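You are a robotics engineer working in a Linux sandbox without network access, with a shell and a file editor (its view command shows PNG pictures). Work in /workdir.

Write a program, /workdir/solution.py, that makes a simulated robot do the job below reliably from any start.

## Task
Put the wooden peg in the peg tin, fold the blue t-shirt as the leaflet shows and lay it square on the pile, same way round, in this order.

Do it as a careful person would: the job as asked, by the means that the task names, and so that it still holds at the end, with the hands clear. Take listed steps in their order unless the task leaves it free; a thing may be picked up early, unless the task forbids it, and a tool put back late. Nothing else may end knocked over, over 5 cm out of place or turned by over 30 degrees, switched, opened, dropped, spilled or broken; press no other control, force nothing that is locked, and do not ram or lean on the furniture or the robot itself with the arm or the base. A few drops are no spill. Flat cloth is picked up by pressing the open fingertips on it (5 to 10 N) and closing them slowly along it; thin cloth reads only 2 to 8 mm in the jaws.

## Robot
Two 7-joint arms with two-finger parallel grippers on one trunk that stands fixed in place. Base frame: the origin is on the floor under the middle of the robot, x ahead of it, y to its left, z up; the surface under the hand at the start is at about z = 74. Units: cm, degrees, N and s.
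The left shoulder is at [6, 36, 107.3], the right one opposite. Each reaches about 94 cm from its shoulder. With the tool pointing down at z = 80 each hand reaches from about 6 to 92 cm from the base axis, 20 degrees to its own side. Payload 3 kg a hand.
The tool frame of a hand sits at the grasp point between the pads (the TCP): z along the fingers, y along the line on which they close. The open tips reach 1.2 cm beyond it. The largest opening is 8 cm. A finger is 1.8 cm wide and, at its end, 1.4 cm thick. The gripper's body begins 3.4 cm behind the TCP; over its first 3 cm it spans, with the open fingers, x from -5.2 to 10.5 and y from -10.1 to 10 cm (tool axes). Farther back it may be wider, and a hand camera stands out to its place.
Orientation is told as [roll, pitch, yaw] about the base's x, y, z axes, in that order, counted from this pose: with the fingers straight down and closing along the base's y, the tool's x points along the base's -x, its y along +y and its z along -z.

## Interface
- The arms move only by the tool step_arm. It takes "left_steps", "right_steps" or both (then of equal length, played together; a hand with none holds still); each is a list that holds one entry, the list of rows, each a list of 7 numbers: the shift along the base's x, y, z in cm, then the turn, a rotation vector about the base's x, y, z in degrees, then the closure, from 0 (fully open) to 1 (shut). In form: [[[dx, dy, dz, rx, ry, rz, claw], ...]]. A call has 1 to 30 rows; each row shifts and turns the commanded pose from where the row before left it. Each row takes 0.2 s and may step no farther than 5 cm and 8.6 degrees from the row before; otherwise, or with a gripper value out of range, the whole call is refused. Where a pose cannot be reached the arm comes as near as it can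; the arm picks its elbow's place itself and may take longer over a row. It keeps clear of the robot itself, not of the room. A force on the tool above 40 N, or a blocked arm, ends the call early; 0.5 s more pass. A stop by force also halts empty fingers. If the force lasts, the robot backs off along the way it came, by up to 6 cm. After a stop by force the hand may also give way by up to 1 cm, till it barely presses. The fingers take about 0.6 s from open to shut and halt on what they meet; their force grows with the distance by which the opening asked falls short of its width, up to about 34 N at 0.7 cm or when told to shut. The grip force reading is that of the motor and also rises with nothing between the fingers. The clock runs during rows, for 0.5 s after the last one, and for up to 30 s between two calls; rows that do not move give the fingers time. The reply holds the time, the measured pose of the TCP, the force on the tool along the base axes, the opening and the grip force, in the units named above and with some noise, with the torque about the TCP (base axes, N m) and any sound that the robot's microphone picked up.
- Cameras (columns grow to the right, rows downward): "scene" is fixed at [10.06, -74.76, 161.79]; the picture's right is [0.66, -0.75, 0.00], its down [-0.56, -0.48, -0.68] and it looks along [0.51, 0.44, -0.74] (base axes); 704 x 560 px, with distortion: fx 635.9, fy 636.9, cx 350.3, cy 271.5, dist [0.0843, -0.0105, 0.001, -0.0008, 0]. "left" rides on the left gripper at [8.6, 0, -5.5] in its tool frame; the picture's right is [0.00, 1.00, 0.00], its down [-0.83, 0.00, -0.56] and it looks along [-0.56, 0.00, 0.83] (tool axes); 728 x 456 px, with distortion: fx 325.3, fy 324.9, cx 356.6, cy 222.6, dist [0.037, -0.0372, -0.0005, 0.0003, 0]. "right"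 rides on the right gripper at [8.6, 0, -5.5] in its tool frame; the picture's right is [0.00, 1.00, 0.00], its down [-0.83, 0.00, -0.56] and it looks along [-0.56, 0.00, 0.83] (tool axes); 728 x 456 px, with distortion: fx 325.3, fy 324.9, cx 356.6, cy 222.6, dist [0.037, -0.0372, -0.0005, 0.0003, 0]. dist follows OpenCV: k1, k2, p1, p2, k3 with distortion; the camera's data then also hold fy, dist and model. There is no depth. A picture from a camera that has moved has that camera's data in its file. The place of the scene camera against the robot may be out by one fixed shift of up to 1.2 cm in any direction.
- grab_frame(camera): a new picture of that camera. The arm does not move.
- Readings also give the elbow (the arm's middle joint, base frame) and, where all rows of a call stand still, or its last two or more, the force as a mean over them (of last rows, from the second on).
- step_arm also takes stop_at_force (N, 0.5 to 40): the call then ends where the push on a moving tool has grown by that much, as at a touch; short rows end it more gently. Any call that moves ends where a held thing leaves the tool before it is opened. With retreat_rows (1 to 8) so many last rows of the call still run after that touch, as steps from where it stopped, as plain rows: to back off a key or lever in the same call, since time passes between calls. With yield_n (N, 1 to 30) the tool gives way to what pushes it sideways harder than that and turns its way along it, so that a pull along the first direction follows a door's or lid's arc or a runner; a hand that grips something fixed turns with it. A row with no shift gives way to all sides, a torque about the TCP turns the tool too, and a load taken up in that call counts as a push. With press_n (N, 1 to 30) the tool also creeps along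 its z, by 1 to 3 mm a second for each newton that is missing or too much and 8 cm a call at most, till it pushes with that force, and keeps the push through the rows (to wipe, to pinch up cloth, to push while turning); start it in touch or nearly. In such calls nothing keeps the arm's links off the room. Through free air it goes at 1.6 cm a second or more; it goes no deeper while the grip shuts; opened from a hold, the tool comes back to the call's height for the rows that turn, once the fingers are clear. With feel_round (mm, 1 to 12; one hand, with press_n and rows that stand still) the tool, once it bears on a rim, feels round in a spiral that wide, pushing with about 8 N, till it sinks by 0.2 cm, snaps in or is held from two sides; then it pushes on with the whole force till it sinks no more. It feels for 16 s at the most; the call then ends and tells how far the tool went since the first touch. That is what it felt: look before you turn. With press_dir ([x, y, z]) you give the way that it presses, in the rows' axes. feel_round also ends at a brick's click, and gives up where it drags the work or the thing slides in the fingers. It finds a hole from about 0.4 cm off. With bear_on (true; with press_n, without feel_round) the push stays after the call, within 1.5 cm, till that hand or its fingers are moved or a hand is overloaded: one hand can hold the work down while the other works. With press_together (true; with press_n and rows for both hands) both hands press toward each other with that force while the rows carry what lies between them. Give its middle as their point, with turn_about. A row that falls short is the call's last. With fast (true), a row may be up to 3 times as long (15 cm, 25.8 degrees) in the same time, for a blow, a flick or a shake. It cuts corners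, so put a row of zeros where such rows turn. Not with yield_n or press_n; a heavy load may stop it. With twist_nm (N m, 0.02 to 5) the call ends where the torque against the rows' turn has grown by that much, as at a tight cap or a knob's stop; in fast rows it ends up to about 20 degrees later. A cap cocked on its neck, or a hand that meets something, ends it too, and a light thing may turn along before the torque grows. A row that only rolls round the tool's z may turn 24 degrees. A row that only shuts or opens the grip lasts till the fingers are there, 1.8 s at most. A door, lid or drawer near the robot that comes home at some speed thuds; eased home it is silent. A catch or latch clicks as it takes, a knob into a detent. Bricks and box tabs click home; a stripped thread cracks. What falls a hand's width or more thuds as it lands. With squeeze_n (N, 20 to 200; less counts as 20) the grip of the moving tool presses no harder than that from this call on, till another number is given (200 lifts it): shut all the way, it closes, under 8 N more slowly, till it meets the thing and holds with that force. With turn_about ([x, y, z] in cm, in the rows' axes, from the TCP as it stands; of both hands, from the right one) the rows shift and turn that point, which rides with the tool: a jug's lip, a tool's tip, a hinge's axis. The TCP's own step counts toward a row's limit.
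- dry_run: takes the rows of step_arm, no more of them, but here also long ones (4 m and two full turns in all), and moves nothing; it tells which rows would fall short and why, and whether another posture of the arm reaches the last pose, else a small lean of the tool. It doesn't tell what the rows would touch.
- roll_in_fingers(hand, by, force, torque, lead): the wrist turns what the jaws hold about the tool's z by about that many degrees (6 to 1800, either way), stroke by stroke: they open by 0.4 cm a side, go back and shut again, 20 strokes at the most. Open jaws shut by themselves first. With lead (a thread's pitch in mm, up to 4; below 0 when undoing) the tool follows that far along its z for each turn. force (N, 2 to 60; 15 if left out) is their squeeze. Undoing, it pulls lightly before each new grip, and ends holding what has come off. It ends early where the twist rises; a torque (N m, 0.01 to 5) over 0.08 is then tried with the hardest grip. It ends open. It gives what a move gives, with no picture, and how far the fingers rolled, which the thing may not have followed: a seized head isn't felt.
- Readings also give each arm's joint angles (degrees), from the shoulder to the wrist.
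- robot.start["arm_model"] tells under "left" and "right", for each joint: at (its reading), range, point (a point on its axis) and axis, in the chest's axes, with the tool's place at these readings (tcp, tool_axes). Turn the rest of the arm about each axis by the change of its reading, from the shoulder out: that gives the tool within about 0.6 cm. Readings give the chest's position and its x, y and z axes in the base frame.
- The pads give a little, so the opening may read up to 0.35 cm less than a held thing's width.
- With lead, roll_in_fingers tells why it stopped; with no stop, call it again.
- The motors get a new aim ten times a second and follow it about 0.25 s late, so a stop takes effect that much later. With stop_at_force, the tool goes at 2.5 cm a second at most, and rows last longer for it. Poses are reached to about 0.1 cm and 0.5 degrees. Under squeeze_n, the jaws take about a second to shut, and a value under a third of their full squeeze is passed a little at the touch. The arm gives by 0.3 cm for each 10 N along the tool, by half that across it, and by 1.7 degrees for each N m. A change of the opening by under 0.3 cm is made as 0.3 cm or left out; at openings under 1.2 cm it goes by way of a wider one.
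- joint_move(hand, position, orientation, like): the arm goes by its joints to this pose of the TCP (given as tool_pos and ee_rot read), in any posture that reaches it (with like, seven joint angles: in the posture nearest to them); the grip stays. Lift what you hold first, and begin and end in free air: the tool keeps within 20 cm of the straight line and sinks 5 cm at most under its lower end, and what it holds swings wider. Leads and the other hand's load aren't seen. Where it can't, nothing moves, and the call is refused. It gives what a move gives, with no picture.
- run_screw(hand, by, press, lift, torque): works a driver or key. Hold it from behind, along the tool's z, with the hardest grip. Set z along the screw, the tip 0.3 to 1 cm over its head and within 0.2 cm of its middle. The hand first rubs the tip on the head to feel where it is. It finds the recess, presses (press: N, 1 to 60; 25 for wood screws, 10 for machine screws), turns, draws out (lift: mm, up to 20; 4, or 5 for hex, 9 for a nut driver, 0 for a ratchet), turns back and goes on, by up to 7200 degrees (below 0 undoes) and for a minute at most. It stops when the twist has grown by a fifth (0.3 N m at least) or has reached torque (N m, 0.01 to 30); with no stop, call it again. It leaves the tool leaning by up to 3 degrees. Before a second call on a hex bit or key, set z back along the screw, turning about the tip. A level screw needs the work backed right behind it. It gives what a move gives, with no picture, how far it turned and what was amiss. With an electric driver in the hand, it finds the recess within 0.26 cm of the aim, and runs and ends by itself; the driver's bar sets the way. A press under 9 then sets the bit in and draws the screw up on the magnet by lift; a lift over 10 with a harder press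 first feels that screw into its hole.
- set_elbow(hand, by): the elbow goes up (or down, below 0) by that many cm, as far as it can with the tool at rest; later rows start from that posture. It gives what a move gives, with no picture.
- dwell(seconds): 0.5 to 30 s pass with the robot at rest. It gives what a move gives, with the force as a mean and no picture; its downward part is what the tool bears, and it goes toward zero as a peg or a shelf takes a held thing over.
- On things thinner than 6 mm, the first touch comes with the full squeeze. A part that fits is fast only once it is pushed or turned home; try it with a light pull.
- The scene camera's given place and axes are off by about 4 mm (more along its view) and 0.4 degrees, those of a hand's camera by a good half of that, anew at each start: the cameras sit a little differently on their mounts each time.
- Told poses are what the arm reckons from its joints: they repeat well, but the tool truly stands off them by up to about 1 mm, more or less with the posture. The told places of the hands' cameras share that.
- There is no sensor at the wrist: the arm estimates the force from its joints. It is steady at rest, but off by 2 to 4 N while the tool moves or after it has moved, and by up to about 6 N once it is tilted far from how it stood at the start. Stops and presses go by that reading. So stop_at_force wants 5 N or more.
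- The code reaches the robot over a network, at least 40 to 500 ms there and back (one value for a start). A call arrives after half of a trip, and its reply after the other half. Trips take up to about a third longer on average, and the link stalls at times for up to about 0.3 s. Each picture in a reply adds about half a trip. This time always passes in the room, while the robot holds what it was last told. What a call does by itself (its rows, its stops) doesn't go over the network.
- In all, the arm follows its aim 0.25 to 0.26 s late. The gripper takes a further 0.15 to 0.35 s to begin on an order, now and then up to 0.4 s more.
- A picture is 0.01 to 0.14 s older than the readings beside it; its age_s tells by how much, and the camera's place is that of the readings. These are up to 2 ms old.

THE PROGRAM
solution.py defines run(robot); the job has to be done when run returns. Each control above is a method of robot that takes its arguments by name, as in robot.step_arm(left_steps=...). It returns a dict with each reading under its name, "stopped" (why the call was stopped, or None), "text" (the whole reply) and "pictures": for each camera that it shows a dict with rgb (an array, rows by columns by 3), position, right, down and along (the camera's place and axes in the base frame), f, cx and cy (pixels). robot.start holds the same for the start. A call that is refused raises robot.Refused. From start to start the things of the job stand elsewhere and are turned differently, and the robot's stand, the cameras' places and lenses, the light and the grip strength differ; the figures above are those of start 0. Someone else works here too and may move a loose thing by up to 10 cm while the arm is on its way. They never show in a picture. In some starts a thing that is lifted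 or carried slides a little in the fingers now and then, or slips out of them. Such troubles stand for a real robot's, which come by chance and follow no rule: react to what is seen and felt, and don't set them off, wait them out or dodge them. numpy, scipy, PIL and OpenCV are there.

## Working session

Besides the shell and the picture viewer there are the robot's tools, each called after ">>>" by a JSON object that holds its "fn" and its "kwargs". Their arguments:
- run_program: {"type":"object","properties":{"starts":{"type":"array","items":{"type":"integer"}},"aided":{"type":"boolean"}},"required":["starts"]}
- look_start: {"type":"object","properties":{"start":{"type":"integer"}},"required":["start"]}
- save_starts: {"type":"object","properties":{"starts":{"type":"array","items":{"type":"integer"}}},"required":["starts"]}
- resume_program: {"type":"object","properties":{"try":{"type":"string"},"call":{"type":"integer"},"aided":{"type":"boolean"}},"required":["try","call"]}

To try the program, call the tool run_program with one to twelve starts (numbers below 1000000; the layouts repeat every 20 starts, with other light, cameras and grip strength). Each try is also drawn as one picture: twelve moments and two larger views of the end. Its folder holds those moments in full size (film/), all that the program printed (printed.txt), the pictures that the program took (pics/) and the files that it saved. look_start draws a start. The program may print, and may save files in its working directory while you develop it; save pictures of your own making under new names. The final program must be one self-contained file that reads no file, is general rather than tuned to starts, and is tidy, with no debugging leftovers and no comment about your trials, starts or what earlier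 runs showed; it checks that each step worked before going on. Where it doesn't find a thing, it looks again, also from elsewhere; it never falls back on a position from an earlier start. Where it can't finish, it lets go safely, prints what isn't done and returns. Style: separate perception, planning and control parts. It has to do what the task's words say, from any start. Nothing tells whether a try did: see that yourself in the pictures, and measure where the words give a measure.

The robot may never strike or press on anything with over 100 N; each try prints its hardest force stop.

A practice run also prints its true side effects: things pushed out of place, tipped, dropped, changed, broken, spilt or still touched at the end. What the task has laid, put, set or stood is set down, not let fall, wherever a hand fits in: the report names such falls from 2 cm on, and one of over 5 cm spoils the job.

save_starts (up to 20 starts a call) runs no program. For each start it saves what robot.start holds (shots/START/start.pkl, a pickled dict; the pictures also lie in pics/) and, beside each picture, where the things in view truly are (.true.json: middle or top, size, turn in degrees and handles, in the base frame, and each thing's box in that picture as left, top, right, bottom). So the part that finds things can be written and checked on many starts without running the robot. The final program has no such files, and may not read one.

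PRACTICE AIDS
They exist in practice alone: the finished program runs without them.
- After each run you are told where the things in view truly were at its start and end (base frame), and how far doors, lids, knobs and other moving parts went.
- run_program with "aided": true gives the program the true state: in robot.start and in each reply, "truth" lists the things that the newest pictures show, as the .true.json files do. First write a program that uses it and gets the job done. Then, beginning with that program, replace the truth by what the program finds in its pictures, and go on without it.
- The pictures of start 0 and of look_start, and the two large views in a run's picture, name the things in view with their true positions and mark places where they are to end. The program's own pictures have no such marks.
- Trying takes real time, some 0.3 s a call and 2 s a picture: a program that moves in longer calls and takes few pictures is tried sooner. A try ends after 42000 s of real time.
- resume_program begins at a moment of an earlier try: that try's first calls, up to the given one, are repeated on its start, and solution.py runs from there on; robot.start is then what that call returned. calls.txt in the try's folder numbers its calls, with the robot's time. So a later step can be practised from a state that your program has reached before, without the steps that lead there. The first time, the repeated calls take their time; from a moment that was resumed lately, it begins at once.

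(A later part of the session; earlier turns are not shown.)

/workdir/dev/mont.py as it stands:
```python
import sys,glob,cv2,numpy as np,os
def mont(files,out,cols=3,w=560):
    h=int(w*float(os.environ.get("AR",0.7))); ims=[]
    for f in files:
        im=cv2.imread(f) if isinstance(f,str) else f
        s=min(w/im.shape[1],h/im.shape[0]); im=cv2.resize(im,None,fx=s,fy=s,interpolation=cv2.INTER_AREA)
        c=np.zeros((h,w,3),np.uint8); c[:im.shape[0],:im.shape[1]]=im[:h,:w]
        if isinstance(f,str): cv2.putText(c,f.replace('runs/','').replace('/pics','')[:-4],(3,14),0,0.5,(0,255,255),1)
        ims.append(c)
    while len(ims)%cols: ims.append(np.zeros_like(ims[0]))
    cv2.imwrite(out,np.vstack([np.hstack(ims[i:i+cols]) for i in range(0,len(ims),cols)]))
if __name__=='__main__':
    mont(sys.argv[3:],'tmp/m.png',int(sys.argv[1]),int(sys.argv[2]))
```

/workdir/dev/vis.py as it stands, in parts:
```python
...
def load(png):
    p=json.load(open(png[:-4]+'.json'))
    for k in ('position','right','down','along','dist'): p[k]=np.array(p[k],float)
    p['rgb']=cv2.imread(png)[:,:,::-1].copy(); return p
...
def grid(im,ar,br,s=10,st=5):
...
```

```bash
cd /workdir && K="0 1 2 3 4 5 6 9 10 12 16 18"; for k in $K; do echo "== $k $(ls runs/013_start$k | grep '^o' | sed 's/.jpg//' | tr '\n' ' ')"; grep -B1 -E "!!" runs/013_start$k/log.txt | grep -v "^--" | grep -B1 -E "reach|short|other|40 N|block|left the|slip" | cut -c1-330 | tail -4; grep -E "SLIP|AGAIN|NOT SEEN" runs/013_start$k/log.txt; done
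```

```text
== 0 o01_flat o02_side o03_side o04_strip o05_hem o06_pile o07_pile o08_turned o09_laid o10_end 
== 1 o01_flat o02_side o03_side o04_strip o05_hem o06_pile o07_pile o08_turned 
t=95.0 fold_side/take/follow | l [26.7, -36.4, 75.6] [3, 0, 4] F[0, 0, 1] gap 3.70 gf 0 q[58, 67, 27, 62, -30, 60, 90] | r [56.7, -42.4, 74.7] [4, 0, -28] F[0, 0, 2] gap 3.65 gf 0 q[-7, 30, 0, 133, 13, 16, 9]
   !! ["left hand out of reach, approached as far as the arm can: row 5 (row 5: the arm would meet the robot's body; short by 0.5 cm and 0.0 degrees)"]
t=250.1 turn_over/let_go/follow | l [30.9, -43.5, 83.2] [12, -19, -66] F[2, 2, 1] gap 3.48 gf 0 q[60, 66, 27, 57, -51, 51, 35] | r [36.5, -54.9, 84.3] [-12, -9, 117] F[-1, 1, 0] gap 3.45 gf 0 q[-22, -3, -12, 160, 31, 28, -179]
   !! ['left hand out of reach, approached as far as the arm can: row 4 (row 4: the arm would meet the other arm; short by 1.1 cm and 0.0 degrees)']
== 2 o01_flat o02_side o03_slid o04_side o05_strip o06_hem o07_pile o08_pile o09_turned o10_laid o11_end 
== 3 o01_flat o02_side o03_side o04_strip o05_hem o06_pile o07_pile o08_turned 
t=206.2 turn_over/let_go/follow | l [29.4, -41.6, 83.7] [12, -19, -72] F[2, 1, 0] gap 3.50 gf 0 q[56, 60, 29, 69, -54, 46, 34] | r [33.8, -53.5, 87.7] [-12, -9, 111] F[1, 0, 1] gap 3.50 gf 0 q[-28, -16, -8, 167, 24, 31, -168]
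   !! ['left hand out of reach, approached as far as the arm can: row 5 (row 5: the arm would meet the other arm; short by 4.0 cm and 0.0 degrees)']
== 4 o01_flat o02_side o03_side o04_strip o05_hem o06_pile o07_pile o08_turned 
t=194.3 turn_over/let_go/set_gap | l [29.9, -42.0, 79.8] [12, -19, -73] F[-1, -1, 1] gap 3.55 gf 0 q[67, 62, 11, 67, -36, 38, 27] | r [34.1, -53.8, 79.7] [-12, -9, 110] F[-1, 0, 2] gap 3.51 gf 0 q[-37, 4, 6, 163, 51, 19, -190]
   !! ['stops so far: 1, the hardest at 40 N']
t=197.0 turn_over/let_go/follow | l [26.7, -43.1, 80.2] [12, -19, -73] F[0, 1, -2] gap 3.55 gf 0 q[69, 62, 12, 65, -38, 40, 29] | r [30.4, -55.1, 80.2] [-12, -9, 110] F[1, 1, 0] gap 3.51 gf 0 q[22, 2, -59, 166, 53, 22, -197]
   !! ['left hand out of reach, approached as far as the arm can: row 3 (row 3: the arm would meet the other arm; short by 0.7 cm and 0.0 degrees)', 'stops so far: 1, the hardest at 40 N']
== 5 o01_flat o02_side o03_slid o04_side o05_strip o06_hem o07_pile o08_pile o09_turned 
t=222.6 turn_over/part_hands/follow | l [28.0, -33.3, 90.4] [12, -19, -75] F[-2, -1, 0] gap 3.54 gf 0 q[38, 42, 42, 97, -60, 43, 38]
   !! ['left hand out of reach, approached as far as the arm can: row 2 (row 2: the arm would meet the other arm; short by 0.6 cm and 0.0 degrees)']
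== 6 o01_flat o02_side o03_slid o04_side o05_side o06_strip o07_hem o08_pile o09_pile o10_turned 
t=222.2 lay_on_pile/turn_over/carry | l [35.2, -41.4, 90.9] [12, -19, -68] F[1, -2, 0] gap 0.50 gf 39 q[42, 66, 54, 62, -72, 62, 32] | r [38.9, -53.4, 89.3] [-13, -9, 115] F[-1, 2, 2] gap 0.83 gf 21 q[-32, -11, 1, 159, 28, 35, -169]
   !! ['left hand out of reach, approached as far as the arm can: row 23 (row 23: the arm would meet the other arm; short by 2.1 cm and 1.0 degrees)']
PINCH AGAIN ['right']
== 9 o01_flat o02_side o03_slid o04_side o05_strip o06_hem o07_pile o08_pile o09_turned o10_laid o11_end 
== 10 o01_flat o02_side o03_slid o04_side o05_strip o06_hem o07_pile o08_pile o09_turned o10_laid o11_end 
== 12 o01_flat o02_side o03_slid o04_side o05_strip o06_hem o07_pile o08_pile o09_turned 
t=235.9 turn_over/part_hands/follow | l [26.3, -29.2, 93.6] [13, -19, -70] F[0, 0, 1] gap 3.56 gf 0 q[50, 27, 26, 108, -44, 36, 38]
   !! ['left hand out of reach, approached as far as the arm can: row 4 (row 4: the arm would meet the other arm; short by 1.6 cm and 0.0 degrees)']
== 16 o01_flat o02_side o03_slid o04_side o05_strip o06_hem o07_pile o08_pile o09_turned o10_laid o11_end 
PINCH AGAIN ['left']
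== 18 o01_flat o02_side o03_slid o04_side o05_strip o06_hem o07_pile o08_pile o09_turned 
t=213.8 turn_over/let_go/follow | l [28.7, -40.2, 88.3] [12, -19, -76] F[3, -1, -2] gap 3.53 gf 0 q[69, 47, 8, 80, -29, 37, 20] | r [32.4, -52.4, 86.4] [-12, -9, 107] F[-1, 0, 0] gap 3.46 gf 0 q[-160, 34, 105, 170, -40, 30, -121]
   !! ['right hand out of reach, approached as far as the arm can: row 5 (row 5: the arm would meet the other arm; short by 1.9 cm and 0.0 degrees)']
```

```bash
cd /workdir && K="0 1 2 3 4 5 6 9 10 12 16 18"; F=""; for k in $K; do F="$F $(ls runs/013_start$k/o*_strip.jpg | tail -1)"; done; python3 - $F <<'E'
import sys,cv2,numpy as np
ims=[]
for f in sys.argv[1:]:
    im=cv2.imread(f); im=cv2.resize(im[15:-15,115:-115],None,fx=1.25,fy=1.25); im=np.clip(im*1.35,0,255).astype(np.uint8); cv2.putText(im,f.split('/')[1][4:],(3,14),0,0.5,(0,255,255),1); ims.append(im)
cv2.imwrite('tmp/m.png',np.vstack([np.hstack(ims[:6]),np.hstack(ims[6:])]))
E
for k in $K; do echo -n "$k "; grep "SHOW strip" runs/013_start$k/log.txt | tail -1; done;  for k in $K; do echo -n "$k "; grep "SHOW hem" runs/013_start$k/log.txt | tail -1; done; for k in $K; do echo -n "$k "; grep "SHOW turned" runs/013_start$k/log.txt | tail -1; done
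```

```text
0 SHOW strip [33.42 -8.97] ang 5.6 len 44.20 left 8.54..7.90 right -8.54..-7.88 ext 8.9 8.4 a0 -0.0 hemang -0.1
1 SHOW strip [ 34.05 -10.15] ang 5.4 len 44.34 left 7.96..7.26 right -7.96..-7.20 ext 9.3 7.9 a0 -0.0 hemang -1.9
2 SHOW strip [33.36 -7.1 ] ang 0.1 len 44.01 left 9.53..4.92 right -8.79..-6.51 ext 10.2 8.2 a0 0.0 hemang 0.1
3 SHOW strip [ 34.6  -11.15] ang 8.0 len 44.28 left 8.68..7.13 right -8.69..-7.02 ext 8.8 8.3 a0 -0.0 hemang 0.9
4 SHOW strip [32.48 -7.22] ang 5.1 len 44.33 left 8.45..7.93 right -8.49..-7.90 ext 8.7 8.4 a0 -0.0 hemang 0.2
5 SHOW strip [ 34.21 -10.66] ang 7.8 len 44.01 left 7.97..7.34 right -7.94..-7.35 ext 9.6 7.9 a0 0.0 hemang -1.7
6 SHOW strip [ 33.92 -12.32] ang 9.6 len 44.51 left 6.79..7.61 right -6.95..-7.20 ext 7.8 9.5 a0 0.0 hemang -4.6
9 SHOW strip [ 35.81 -15.78] ang 11.5 len 44.32 left 8.42..7.16 right -8.40..-7.12 ext 9.1 8.2 a0 0.0 hemang 0.0
10 SHOW strip [ 34.95 -12.33] ang 9.0 len 44.00 left 8.56..7.66 right -8.58..-7.50 ext 8.9 8.4 a0 0.0 hemang -0.8
12 SHOW strip [ 33.91 -10.01] ang 6.4 len 43.81 left 7.99..7.24 right -8.07..-7.11 ext 7.9 9.1 a0 -0.0 hemang -0.5
16 SHOW strip [ 42.58 -14.66] ang 10.6 len 43.65 left 8.32..6.24 right -8.23..-6.52 ext 8.8 8.0 a0 -0.0 hemang -0.8
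18 SHOW strip [34.25 -9.51] ang 3.9 len 44.43 left 8.54..7.50 right -8.58..-7.43 ext 8.4 8.8 a0 0.0 hemang 0.5
0 SHOW hem [56.52 -7.22] ang 6.9 len 21.93 left 8.63..8.58 right -8.62..-8.58 ext 8.8 8.7 a0 0.0 hemang -1.1
1 SHOW hem [56.36 -8.39] ang 6.3 len 21.73 left 7.98..7.83 right -7.97..-7.84 ext 9.2 8.0 a0 -0.0 hemang -2.1
2 SHOW hem [54.38 -7.93] ang 4.4 len 22.19 left 8.02..8.79 right -8.05..-8.68 ext 9.9 8.7 a0 0.0 hemang 2.1
3 SHOW hem [57.7  -8.28] ang 10.6 len 21.95 left 8.62..8.59 right -8.62..-8.64 ext 8.7 8.7 a0 0.0 hemang 1.1
4 SHOW hem [55.61 -5.45] ang 7.2 len 21.78 left 8.68..8.34 right -8.70..-8.30 ext 8.6 8.7 a0 0.0 hemang -0.8
5 SHOW hem [56.93 -8.02] ang 9.3 len 21.41 left 8.17..7.59 right -8.20..-7.58 ext 9.6 8.1 a0 -0.0 hemang -3.0
6 SHOW hem [57.18 -8.53] ang 12.4 len 22.65 left 7.89..6.78 right -7.88..-6.79 ext 8.0 9.6 a0 -0.0 hemang 0.1
9 SHOW hem [ 56.8  -11.61] ang 12.6 len 21.59 left 8.29..8.20 right -8.25..-8.25 ext 9.2 8.3 a0 -0.0 hemang -1.2
10 SHOW hem [57.   -8.76] ang 8.9 len 21.35 left 8.42..8.51 right -8.47..-8.41 ext 8.7 8.6 a0 -0.0 hemang 1.5
12 SHOW hem [57.21 -7.42] ang 6.0 len 22.73 left 7.98..8.04 right -7.97..-8.16 ext 8.1 8.9 a0 0.0 hemang -3.2
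16 SHOW hem [ 55.91 -12.43] ang 11.3 len 21.36 left 8.08..7.88 right -8.08..-7.82 ext 8.4 8.1 a0 -0.0 hemang 1.2
18 SHOW hem [55.38 -7.3 ] ang 1.7 len 21.44 left 8.34..8.55 right -8.43..-8.39 ext 8.6 8.6 a0 0.0 hemang -2.9
0 SHOW turned [ 53.39 -12.92] ang 201.6 len 21.96 left 8.57..8.48 right -8.58..-8.46 ext 8.9 8.6 a0 0.0 hemang -1.3
1 SHOW turned [ 46.07 -17.53] ang 208.0 len 22.05 left 7.89..7.99 right -7.86..-8.03 ext 9.5 8.1 a0 -0.0 hemang -0.6
2 SHOW turned [ 55.12 -10.58] ang 197.9 len 22.41 left 7.82..9.10 right -7.92..-9.00 ext 10.2 8.8 a0 -0.0 hemang 5.1
3 SHOW turned [ 48.12 -16.87] ang 202.4 len 22.09 left 8.36..8.82 right -8.33..-8.89 ext 8.8 8.7 a0 0.0 hemang 1.1
4 SHOW turned [ 47.44 -18.08] ang 201.1 len 22.01 left 8.51..8.43 right -8.51..-8.37 ext 8.7 8.6 a0 0.0 hemang 0.4
5 SHOW turned [ 55.7  -14.29] ang 199.6 len 21.64 left 7.97..7.94 right -7.97..-7.95 ext 9.9 8.1 a0 -0.0 hemang -1.5
6 SHOW turned [ 48.46 -18.01] ang 205.3 len 22.34 left 7.62..7.02 right -7.65..-7.05 ext 7.8 9.5 a0 -0.0 hemang 0.1
9 SHOW turned [ 53.07 -12.55] ang 201.0 len 21.76 left 8.17..8.32 right -8.05..-8.36 ext 9.4 8.3 a0 0.0 hemang 1.1
10 SHOW turned [59.56 -4.28] ang 205.0 len 22.23 left 8.32..8.33 right -8.32..-8.33 ext 8.7 8.4 a0 -0.0 hemang 4.5
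12 SHOW turned [ 50.28 -15.22] ang 203.9 len 22.75 left 7.86..8.33 right -7.82..-8.38 ext 8.2 8.9 a0 -0.0 hemang -3.5
16 SHOW turned [74.28 -5.96] ang 206.4 len 21.75 left 7.89..7.95 right -7.93..-7.93 ext 8.5 8.1 a0 -0.0 hemang 2.3
18 SHOW turned [ 49.11 -17.43] ang 197.8 len 21.67 left 8.40..8.51 right -8.49..-8.40 ext 8.7 8.6 a0 0.0 hemang -1.3
```

View /workdir/tmp/m.png

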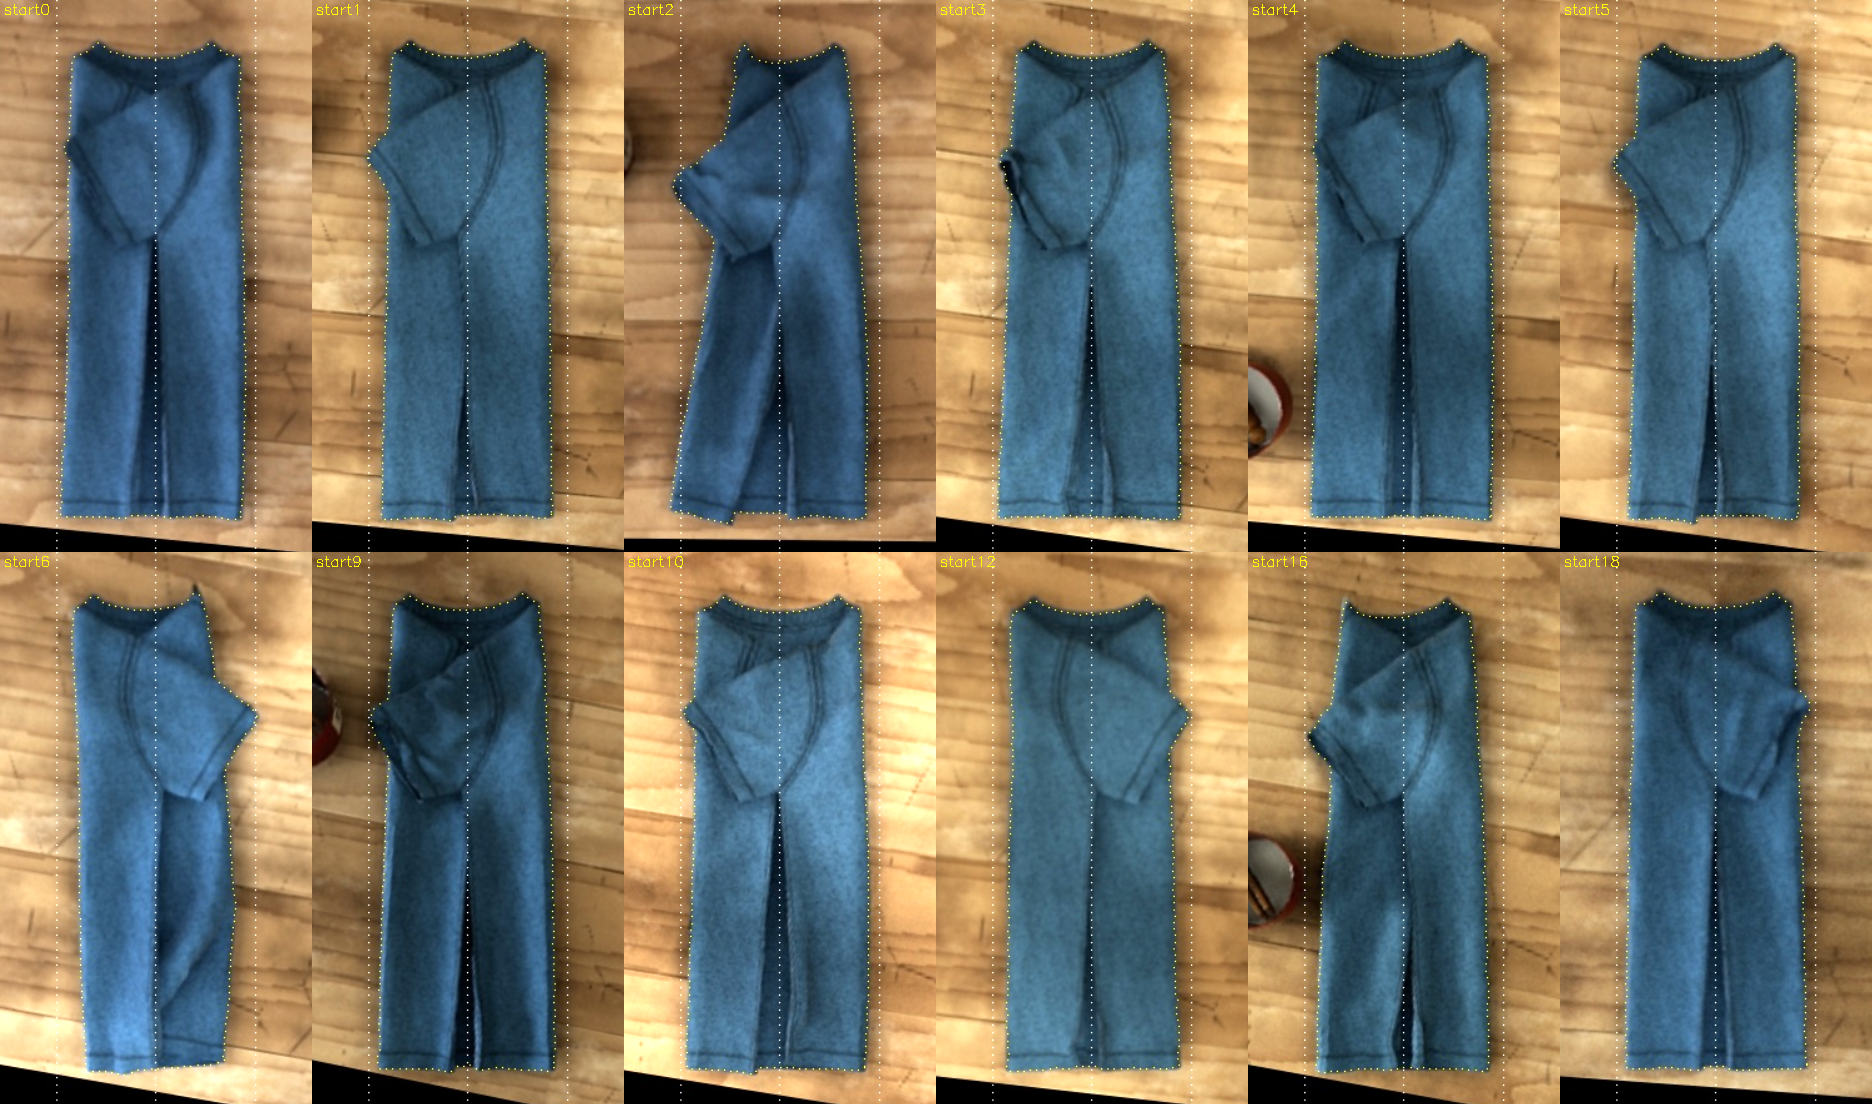

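```bash
cd /workdir && cat > dev/grid.py <<'E'
import sys,cv2,glob,numpy as np
# grid.py run cols scale name k...
run,cols,sc,name=sys.argv[1],int(sys.argv[2]),float(sys.argv[3]),sys.argv[4]
ks=sys.argv[5:] or sorted((d.split('start')[1] for d in glob.glob(f'runs/{run}_start*')),key=int)
ims=[]
for nm in name.split(','):
  for k in ks:
    fs=sorted(glob.glob(f'runs/{run}_start{k}/o*_{nm}.jpg'))
    if not fs: continue
    im=cv2.imread(fs[-1]); im=im[15:-15,115:-115] if nm=='strip' else im[15:-15,0:] if nm in('side','slid') else im[15:-15,45:-45]
    im=cv2.resize(im,None,fx=sc,fy=sc,interpolation=cv2.INTER_AREA); im=np.clip(im*1.35,0,255).astype(np.uint8); cv2.putText(im,k+' '+nm,(3,14),0,0.5,(0,255,255),1); ims.append(im)
h=max(i.shape[0] for i in ims); w=max(i.shape[1] for i in ims)
ims=[cv2.copyMakeBorder(i,0,h-i.shape[0],0,w-i.shape[1],0) for i in ims]
while len(ims)%cols: ims.append(ims[0]*0)
cv2.imwrite('tmp/m.png',np.vstack([np.hstack(ims[i:i+cols]) for i in range(0,len(ims),cols)]))
E
python3 dev/grid.py 013 6 0.8 turned; cp tmp/m.png tmp/m2.png; python3 dev/grid.py 013 5 0.95 laid,end
```

```text
(no output)
```

View /workdir/tmp/m2.png

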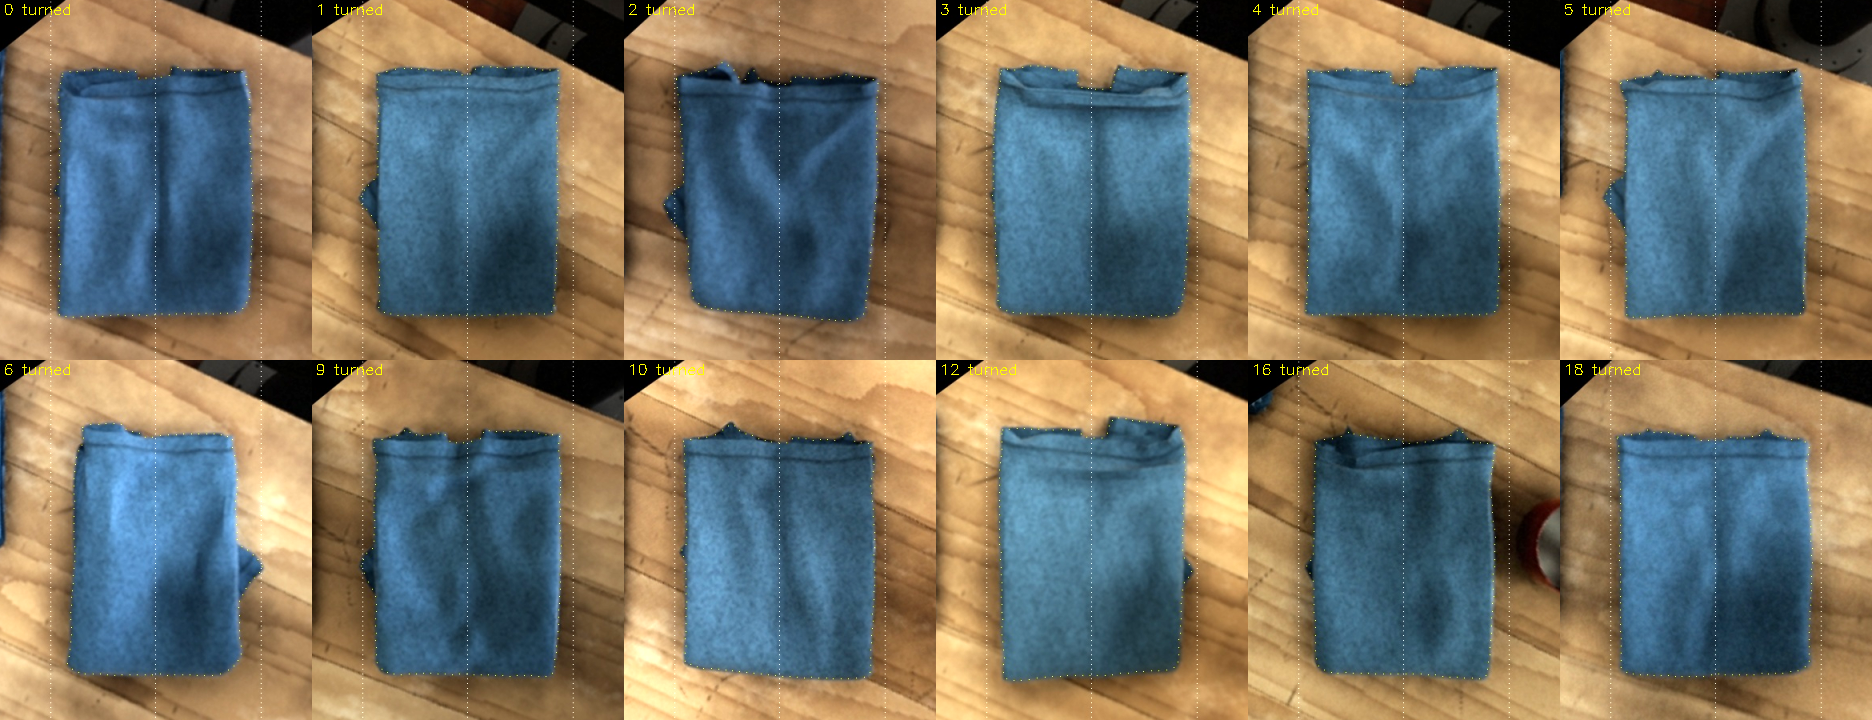

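View /workdir/tmp/m.png

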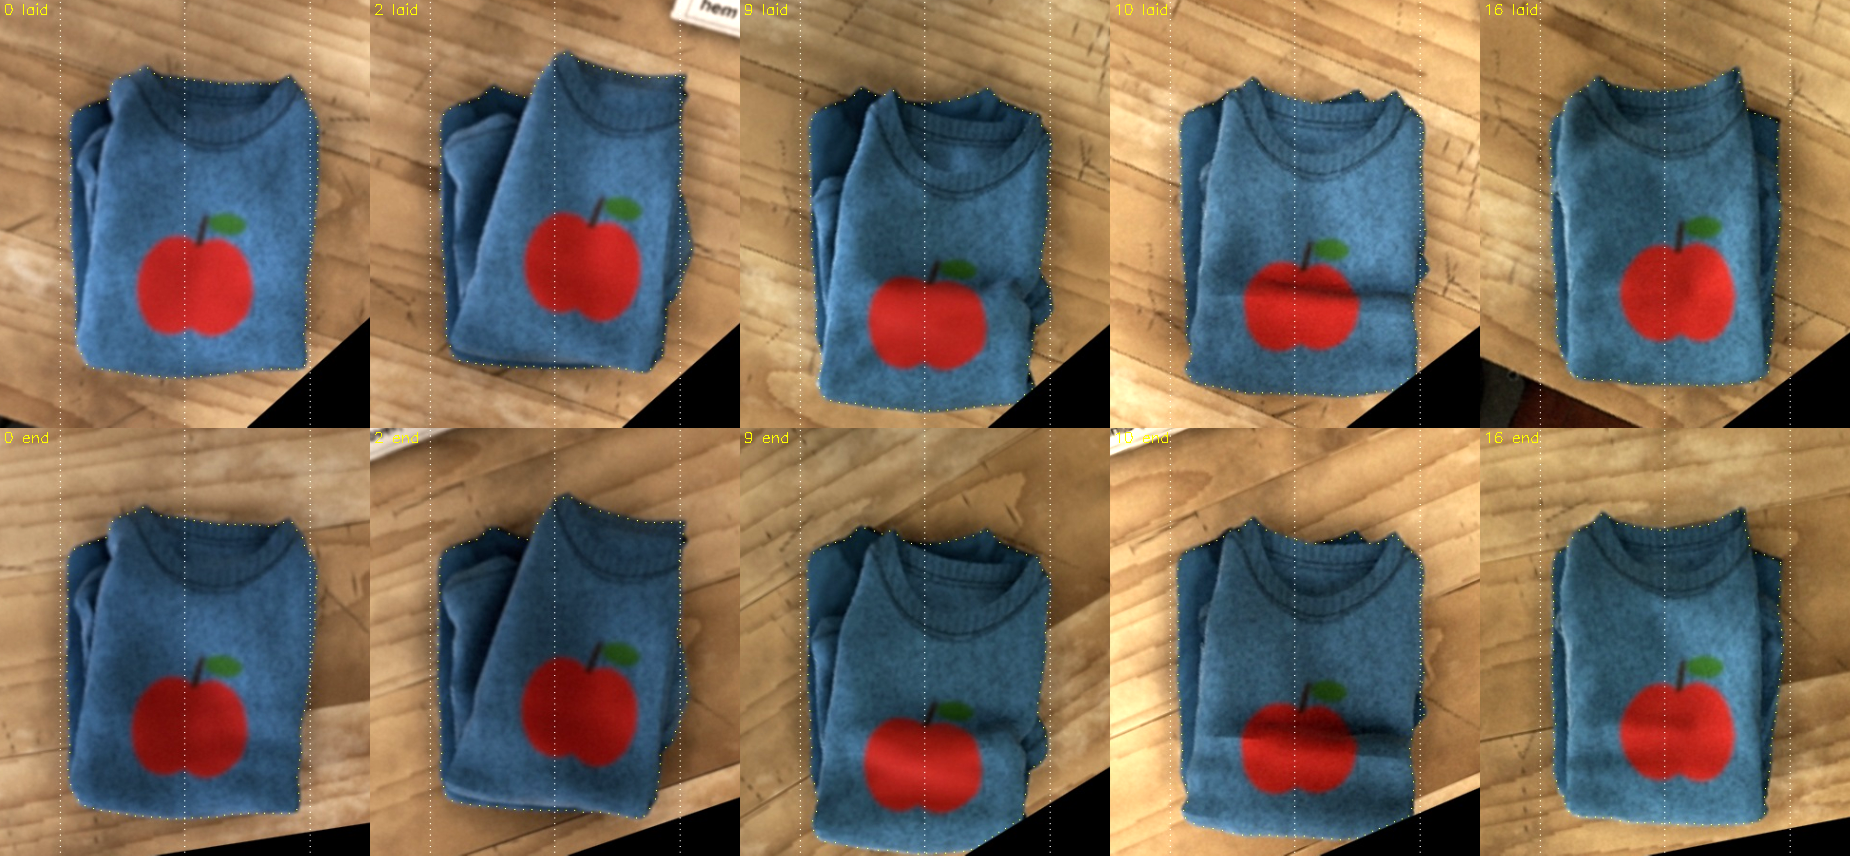

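```bash
cd /workdir && for k in 5 12 3 0; do echo == $k; grep -E "^t=" runs/013_start$k/log.txt | grep -A12 "turn_over/pair_up" | sed -E 's/F\[[^]]*\] //g; s/gf [0-9]+ //g; s/[a-z_]+\/[a-z_]+\///' | cut -c1-230 | sed -n '1p;5,10p'; done; grep -B2 "stops so far" runs/013_start4/log.txt | head -4 | cut -c1-400; for k in 0 2 9 10 16; do grep -B1 "SHOW laid" runs/013_start$k/log.txt | grep -o "top_z': [0-9.]*"; grep -B1 "SHOW turned" runs/013_start$k/log.txt | grep -o "top_z': [0-9.]*"; done | tr '\n' ' '; head -12 dev/flip1.py dev/flip2.py dev/flip3.py | cut -c1-170; python3 -c "
import pickle,glob
s=pickle.load(open(sorted(glob.glob('shots/*/start.pkl'))[0],'rb'))
for k,v in s['arm_model']['right'].items(): print(k,v)"
```

```text
== 5
t=195.1 follow | l [45.7, -4.8, 85.4] [-6, -19, -69] gap 7.97 q[7, 23, 36, 134, 5, 14, -36] | r [54.0, -27.9, 85.4] [6, -9, 109] gap 7.96 q[-10, 14, 17, 134, 6, 40, -107]
t=203.3 pinch | l [50.6, -10.2, 74.8] [-6, -20, -69] gap 0.87 q[20, 45, 24, 114, -3, 10, -32] | r [55.2, -21.0, 74.9] [6, -9, 109] gap 0.85 q[-2, 32, 16, 127, -1, 29, -97]
t=206.0 carry | l [41.5, -12.6, 99.4] [0, -18, -70] gap 0.80 q[21, 7, 32, 127, 4, 29, -21] | r [45.7, -24.5, 99.4] [0, -9, 109] gap 0.78 q[-8, -19, 21, 148, 20, 53, -110]
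t=212.3 carry | l [34.9, -38.0, 79.8] [12, -19, -75] gap 0.83 q[64, 56, 7, 78, -32, 30, 19] | r [38.6, -50.0, 79.9] [-12, -9, 108] gap 0.80 q[-23, 6, 2, 160, 56, 17, -182]
t=218.4 set_gap | l [34.9, -37.8, 79.7] [12, -19, -75] gap 3.54 q[64, 56, 7, 78, -32, 30, 19] | r [38.6, -50.0, 79.8] [-12, -9, 108] gap 3.49 q[-23, 6, 2, 160, 56, 17, -182]
t=221.6 follow | l [31.2, -39.0, 87.8] [12, -19, -75] gap 3.54 q[46, 55, 39, 78, -60, 47, 32] | r [34.8, -51.2, 87.8] [-12, -9, 108] gap 3.50 q[-32, -16, 2, 169, 31, 30, -165]
t=222.6 follow | l [28.0, -33.3, 90.4] [12, -19, -75] gap 3.54 q[38, 42, 42, 97, -60, 43, 38]
== 12
t=209.1 follow | l [39.8, -6.4, 85.4] [-6, -19, -65] gap 7.99 q[13, 19, 36, 140, 6, 8, -26] | r [49.9, -28.8, 85.5] [6, -9, 114] gap 7.97 q[0, 8, 7, 142, 10, 39, -115]
t=217.8 pinch | l [45.5, -11.2, 74.8] [-7, -19, -65] gap 0.62 q[26, 42, 21, 121, -2, 4, -24] | r [50.3, -21.9, 74.8] [6, -9, 114] gap 0.71 q[5, 27, 11, 137, 8, 24, -108]
t=221.7 carry | l [36.6, -14.3, 99.5] [0, -19, -66] gap 0.57 q[32, 4, 26, 131, 2, 27, -10] | r [41.6, -25.9, 99.4] [0, -9, 114] gap 0.69 q[2, -26, 11, 154, 16, 54, -113]
t=228.1 carry | l [37.3, -38.4, 80.3] [13, -19, -70] gap 0.55 q[65, 58, 4, 73, -29, 33, 21] | r [42.0, -50.1, 80.2] [-12, -9, 112] gap 0.69 q[-16, 9, -4, 155, 50, 20, -179]
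t=230.9 set_gap | l [37.2, -38.5, 80.2] [13, -19, -70] gap 3.56 q[65, 58, 4, 73, -29, 33, 21] | r [42.0, -50.1, 80.2] [-12, -9, 112] gap 3.49 q[-16, 9, -4, 155, 49, 20, -179]
t=233.8 follow | l [33.6, -39.9, 88.2] [13, -19, -70] gap 3.56 q[60, 51, 16, 74, -38, 42, 26] | r [38.4, -51.6, 88.2] [-12, -9, 112] gap 3.49 q[-21, -11, -8, 162, 27, 31, -164]
t=235.9 follow | l [26.3, -29.2, 93.6] [13, -19, -70] gap 3.56 q[50, 27, 26, 108, -44, 36, 38]
== 3
t=182.2 follow | l [37.7, -7.9, 85.3] [-6, -19, -67] gap 7.94 q[16, 19, 36, 141, 6, 7, -24] | r [47.1, -30.6, 85.4] [6, -9, 112] gap 8.01 q[-7, 4, 13, 148, 10, 37, -115]
t=191.7 pinch | l [43.7, -12.6, 74.8] [-6, -19, -66] gap 0.56 q[29, 42, 20, 122, -2, 3, -22] | r [47.0, -24.0, 74.8] [6, -9, 112] gap 0.77 q[-1, 24, 14, 144, 6, 21, -105]
t=194.6 carry | l [33.8, -15.8, 99.3] [0, -18, -67] gap 0.49 q[37, 4, 25, 131, 0, 27, -6] | r [38.7, -27.5, 99.5] [0, -9, 113] gap 0.73 q[-4, -33, 15, 159, 21, 57, -116]
t=201.7 carry | l [33.1, -40.3, 79.7] [12, -19, -72] gap 0.49 q[69, 59, 4, 71, -27, 34, 21] | r [37.5, -52.1, 79.8] [-12, -9, 111] gap 0.70 q[-21, 6, -4, 160, 52, 19, -186]
t=203.7 set_gap | l [33.1, -40.3, 79.7] [12, -19, -72] gap 3.50 q[69, 59, 4, 71, -27, 34, 21] | r [37.5, -52.1, 79.7] [-12, -9, 111] gap 3.50 q[-21, 7, -4, 160, 53, 19, -186]
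t=206.2 follow | l [29.4, -41.6, 83.7] [12, -19, -72] gap 3.50 q[56, 60, 29, 69, -54, 46, 34] | r [33.8, -53.5, 87.7] [-12, -9, 111] gap 3.50 q[-28, -16, -8, 167, 24, 31, -168]
== 0
t=193.5 follow | l [43.2, -3.6, 85.3] [-6, -19, -67] gap 7.94 q[12, 19, 33, 139, 17, 11, -42] | r [52.2, -26.6, 85.4] [6, -9, 111] gap 7.99 q[-5, 12, 14, 137, 8, 40, -108]
t=203.9 pinch | l [48.7, -8.5, 74.9] [-6, -19, -68] gap 0.70 q[23, 42, 21, 120, 8, 7, -38] | r [52.8, -19.6, 74.9] [6, -9, 111] gap 0.76 q[2, 30, 14, 131, 2, 27, -99]
t=207.4 carry | l [39.2, -11.7, 99.3] [0, -19, -68] gap 0.68 q[32, 3, 23, 132, 7, 28, -20] | r [43.8, -23.5, 99.4] [0, -9, 112] gap 0.73 q[-3, -21, 18, 150, 19, 53, -110]
t=213.8 carry | l [38.0, -35.6, 80.4] [12, -19, -74] gap 0.65 q[65, 53, 1, 82, -25, 26, 15] | r [42.0, -47.5, 80.3] [-12, -9, 109] gap 0.73 q[-20, 8, 4, 157, 53, 17, -175]
t=221.6 set_gap | l [38.0, -35.5, 80.2] [12, -19, -74] gap 3.46 q[65, 53, 1, 82, -25, 26, 15] | r [42.0, -47.6, 80.3] [-12, -9, 109] gap 3.54 q[-20, 8, 4, 157, 53, 17, -175]
t=224.2 follow | l [34.2, -36.8, 88.2] [12, -19, -74] gap 3.46 q[68, 44, 3, 85, -24, 33, 16] | r [38.3, -48.8, 88.2] [-12, -9, 109] gap 3.54 q[-25, -14, 1, 166, 32, 29, -160]
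t=226.0 follow | l [27.0, -24.3, 94.1] [12, -19, -74] gap 3.46 q[69, 17, 2, 121, -29, 26, 24]
t=43.9 fold_side/take/press | l [26.2, -4.2, 74.2] [-4, 0, 5] F[0, 1, 8] gap 3.74 gf 1 q[27, 30, 26, 141, -54, 13, 107] | r [54.3, 6.0, 74.2] [-3, 0, 37] F[-2, -2, 8] gap 3.70 gf 0 q[30, 45, 12, 103, -22, 35, 19]
t=45.0 fold_side/take/pinch | l [26.2, -4.6, 74.2] [-3, 0, 5] F[0, 1, 2] gap 2.29 gf 0 q[27, 31, 27, 141, -53, 14, 107] | r [54.4, 5.9, 74.2] [-3, 0, 38] F[-1, 0, 3] gap 2.33 gf 0 q[29, 45, 12, 103, -22, 34, 19]
   !! ['stops so far: 1, the hardest at 40 N', 'stopped in row 3 (left hand): the force on the tool passed its limit at 40 N (the readings are from after the stop); the commanded pose is now the measured one']
t=49.8 fold_shirt/fold_side/carry | l [27.0, -15.5, 75.5] [0, 0, 5] F[1, 0, 1] gap 0.41 gf 5 q[31, 40, 33, 121, -43, 31, 102] | r [57.6, -21.1, 75.5] [0, 0, -28] F[0, 0, 2] gap 0.26 gf 27 q[14, 31, 2, 128, -3, 21, 46]
==> dev/flip1.py <==

def flip_test(robot):
    arms = Arms(robot)
    f = Frame(np.array([56.77, -13.75]), 4.6); L, W = 22.5, 9.6
    g = Frame(np.array([39.72, -62.83]), -18.3); top = 4.2
    bite = 5.0; phi = 139.0
    out = f.angle + phi
    spy = Pose(above((42, 14), 22), attitude(-45, -45 * heading(-45)), 8.0)
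    arms.follow({LEFT: [spy.shifted((-4, 6))]})
    pinch = Pinch(f.point(0.3, W - 0.2), out, bite, 2.4, attitude(out - 90, 6 * heading(out)))
    pinch = take(arms, {RIGHT: pinch}, (RIGHT,), 7)[RIGHT]
    held = f.local(pinch.held); d = np.array([L / 2, 0]) - held; d /= np.linalg.norm(d)

==> dev/flip2.py <==

def truth(robot):
    for t in robot.grab_frame(camera="right")["truth"]:
        if "shirt" in t["name"]: note({k: v for k, v in t.items() if k in ("name", "centre", "yaw", "top_z", "own_corners", "neck")})

def turn_over(arms, f, L, bite=3.2, back=20.0):
    pinches = {hand: Pinch(f.point(0, 6.5 * side), f.angle + 180, bite, 2.4, hem_attitude(f, side, -6)) for hand, side in ((LEFT, 1), (RIGHT, -1))}
    arms.follow({hand: [pinches[hand].pose(10.0).shifted(f.vector(0, 8 * side)).opened(MAX_GAP)] for hand, side in ((LEFT, 1), (RIGHT, -1))})
    pinches = take(arms, pinches, (), 7)
    hang = L - bite
    def both(pts): return {hand: [Pose(above(f.point(a, 6.5 * side), z), hem_attitude(f, side, lean)) for a, z, lean in pts] for hand, side in ((LEFT, 1), (RIGHT, -1))}
    up = [(bite + 0.25 * hang * np.sin(np.pi * k), 0.6 + (hang + 1.5) * k, -6 * (1 - k)) for k in np.linspace(0, 1, 9)[1:]]

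==> dev/flip3.py <==

def truth(robot):
    for t in robot.grab_frame(camera="right").get("truth", []):
        if "shirt" in t["name"] and "leaf" not in t["name"]: note({k: v for k, v in t.items() if k in ("name", "centre", "yaw", "top_z", "own_corners", "neck")})

def twist(arms, c0, c1, yaw0, turn, base=0.0, force=4.0):
    p = Pose(above(c0, base + 8), attitude(yaw0), 8.0)
    arms.follow({RIGHT: [p.at_height(base + 14), p.at_height(base + 4.5), p.at_height(base + 1.6)]})
    arms.press((RIGHT,), force, 6)
    z = arms.pose(RIGHT).tip[2] - TABLE_Z
    arms.send(arms.rows_along({RIGHT: [Pose(above(c0 + (c1 - c0) * k, z), attitude(yaw0 + turn * k)) for k in np.linspace(0, 1, 5)[1:]]}, 1.6, 7), press_n=force)
    arms.follow({RIGHT: [arms.pose(RIGHT).shifted(up=k) for k in (1.5, 4, 9)]})
at [9.9, -3.01, 4.78, 130.14, 0.33, 52.88, 14.42]
range [[-164.0, 164.0], [-99.0, 99.0], [-164.0, 164.0], [6.0, 174.0], [-164.0, 164.0], [-33.0, 179.0], [-209.0, 119.0]]
point [[6.0, -36.0, 0.0], [6.0, -36.0, 0.0], [4.36, -36.29, 31.56], [12.33, -34.2, 31.99], [46.79, -25.25, 15.38], [46.79, -25.25, 15.38], [55.3, -23.05, 4.68]]
axis [[0.0, 0.0, 1.0], [-0.1719, 0.9851, 0.0], [-0.0518, -0.009, 0.9986], [-0.2533, 0.9674, -0.0044], [0.7719, 0.1993, -0.6037], [-0.2499, 0.9683, 0.0002], [-0.0003, 0.0001, -1.0]]
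slides [False, False, False, False, False, False, False]
tcp [55.3, -23.05, -5.32]
tool_axes [[-1.0, -0.001, 0.0003], [-0.001, 1.0, 0.0001], [-0.0003, 0.0001, -1.0]]
```

```bash
cd /workdir && for k in 0 1 2 3 4 5 6 9 10 12 16 18; do echo -n "$k: "; grep -E "take/pinch|edge offset" runs/013_start$k/log.txt | sed -E 's/edge offset (l|r)[a-z]+ (-?[0-9]\.[0-9]|None).*/\2/; s/^t=.*gap ([0-9.]+) gf.*gap ([0-9.]+) gf.*/[\1 \2]/; s/^t=.*gap ([0-9.]+) gf.*/[\1]/' | tr '\n' ' '; echo; done; for k in 0 2 9 10 16; do grep -o "top_z': [0-9.]*, 'own" runs/013_start$k/log.txt | tail -8 | grep -o "[0-9.]*" | tr '\n' ' '; echo; done; AR=1 python3 dev/mont.py 5 380 runs/013_start6/o0[2345]* runs/013_start16/o02* ; ls runs/013_start0
```

```text
0: 0.0 -0.2 [0.35 0.46] 0.1 -0.2 [0.51 0.43] -0.8 -0.3 [0.38 0.35] 0.3 0.0 [0.70 0.76] 
1: -0.1 0.0 [0.40 0.33] 0.4 0.0 [0.38 0.45] -0.2 0.1 [0.30 0.50] -0.4 -0.2 [0.72 0.82] 
2: -0.0 -0.1 [0.35 0.35] 0.2 0.0 [0.33 0.30] -0.4 -0.2 [0.40 0.35] -1.1 -0.8 [0.70 0.75] 
3: 0.1 -0.0 [0.24 0.32] 0.1 -0.1 [0.35 0.32] -0.2 0.0 [0.42 0.32] 0.5 -0.7 [0.56 0.77] 
4: -0.0 -0.0 [2.29 2.33] 0.0 0.0 [0.41 0.48] -0.3 0.2 [0.33 0.63] -0.1 -0.7 [0.78 0.85] 
5: -0.0 -0.2 [0.41 0.54] 0.6 0.1 [0.46 0.39] -0.2 0.1 [0.42 0.46] -0.3 0.2 [0.87 0.85] 
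6: 0.0 -0.0 [0.50 0.41] 0.1 0.1 [0.29 0.34] -0.5 None [0.34 0.22] None [0.25] -0.7 -0.9 [0.52 0.85] 
9: 0.1 0.0 [0.40 0.40] 0.1 -0.2 [0.43 0.36] -0.4 -0.2 [0.33 0.40] 0.1 -0.7 [0.79 0.89] 
10: -0.1 0.1 [0.54 0.53] 0.6 -0.0 [0.24 0.42] 0.0 0.2 [0.41 0.51] -0.2 -0.6 [0.69 0.85] 
12: 0.4 0.2 [0.53 0.46] 0.0 0.1 [0.41 0.52] 0.3 0.0 [0.29 0.43] -0.2 -0.2 [0.62 0.71] 
16: 0.3 0.1 [0.29 0.32] -0.0 -0.2 [0.47 0.29] -0.2 -0.1 [0.36 0.29] 0.3 -0.2 [0.29 0.65] -1.7 [0.65] 
18: 0.2 -0.1 [0.43 0.40] 0.0 0.1 [0.43 0.36] -0.0 -0.1 [0.53 0.36] -0.8 -0.1 [0.79 0.82] 
76.7 76.6 77.2 77.2 77.1 77.1 81.9 81.9 
77.0 76.9 78.1 78.1 77.8 77.8 82.1 82.1 
77.1 76.7 77.9 77.9 78.0 78.0 82.9 82.9 
76.9 76.4 77.7 77.7 77.4 77.4 82.8 82.8 
77.2 76.8 77.6 77.6 77.5 77.5 82.3 82.3 
calls.txt
film
film.png
log.txt
o01_flat.jpg
o02_side.jpg
o03_side.jpg
o04_strip.jpg
o05_hem.jpg
o06_pile.jpg
o07_pile.jpg
o08_turned.jpg
o09_laid.jpg
o10_end.jpg
pics
printed.txt
s01_left.jpg
s02_right.jpg
s03_left.jpg
s04_right.jpg
s05_left.jpg
s06_right.jpg
s07_left.jpg
s08_right.jpg
s09_left.jpg
s10_right.jpg
s11_left.jpg
s12_right.jpg
s13_left.jpg
s14_right.jpg
s15_left.jpg
s16_right.jpg
s17_scene.jpg
s18_scene.jpg
solution.py
```

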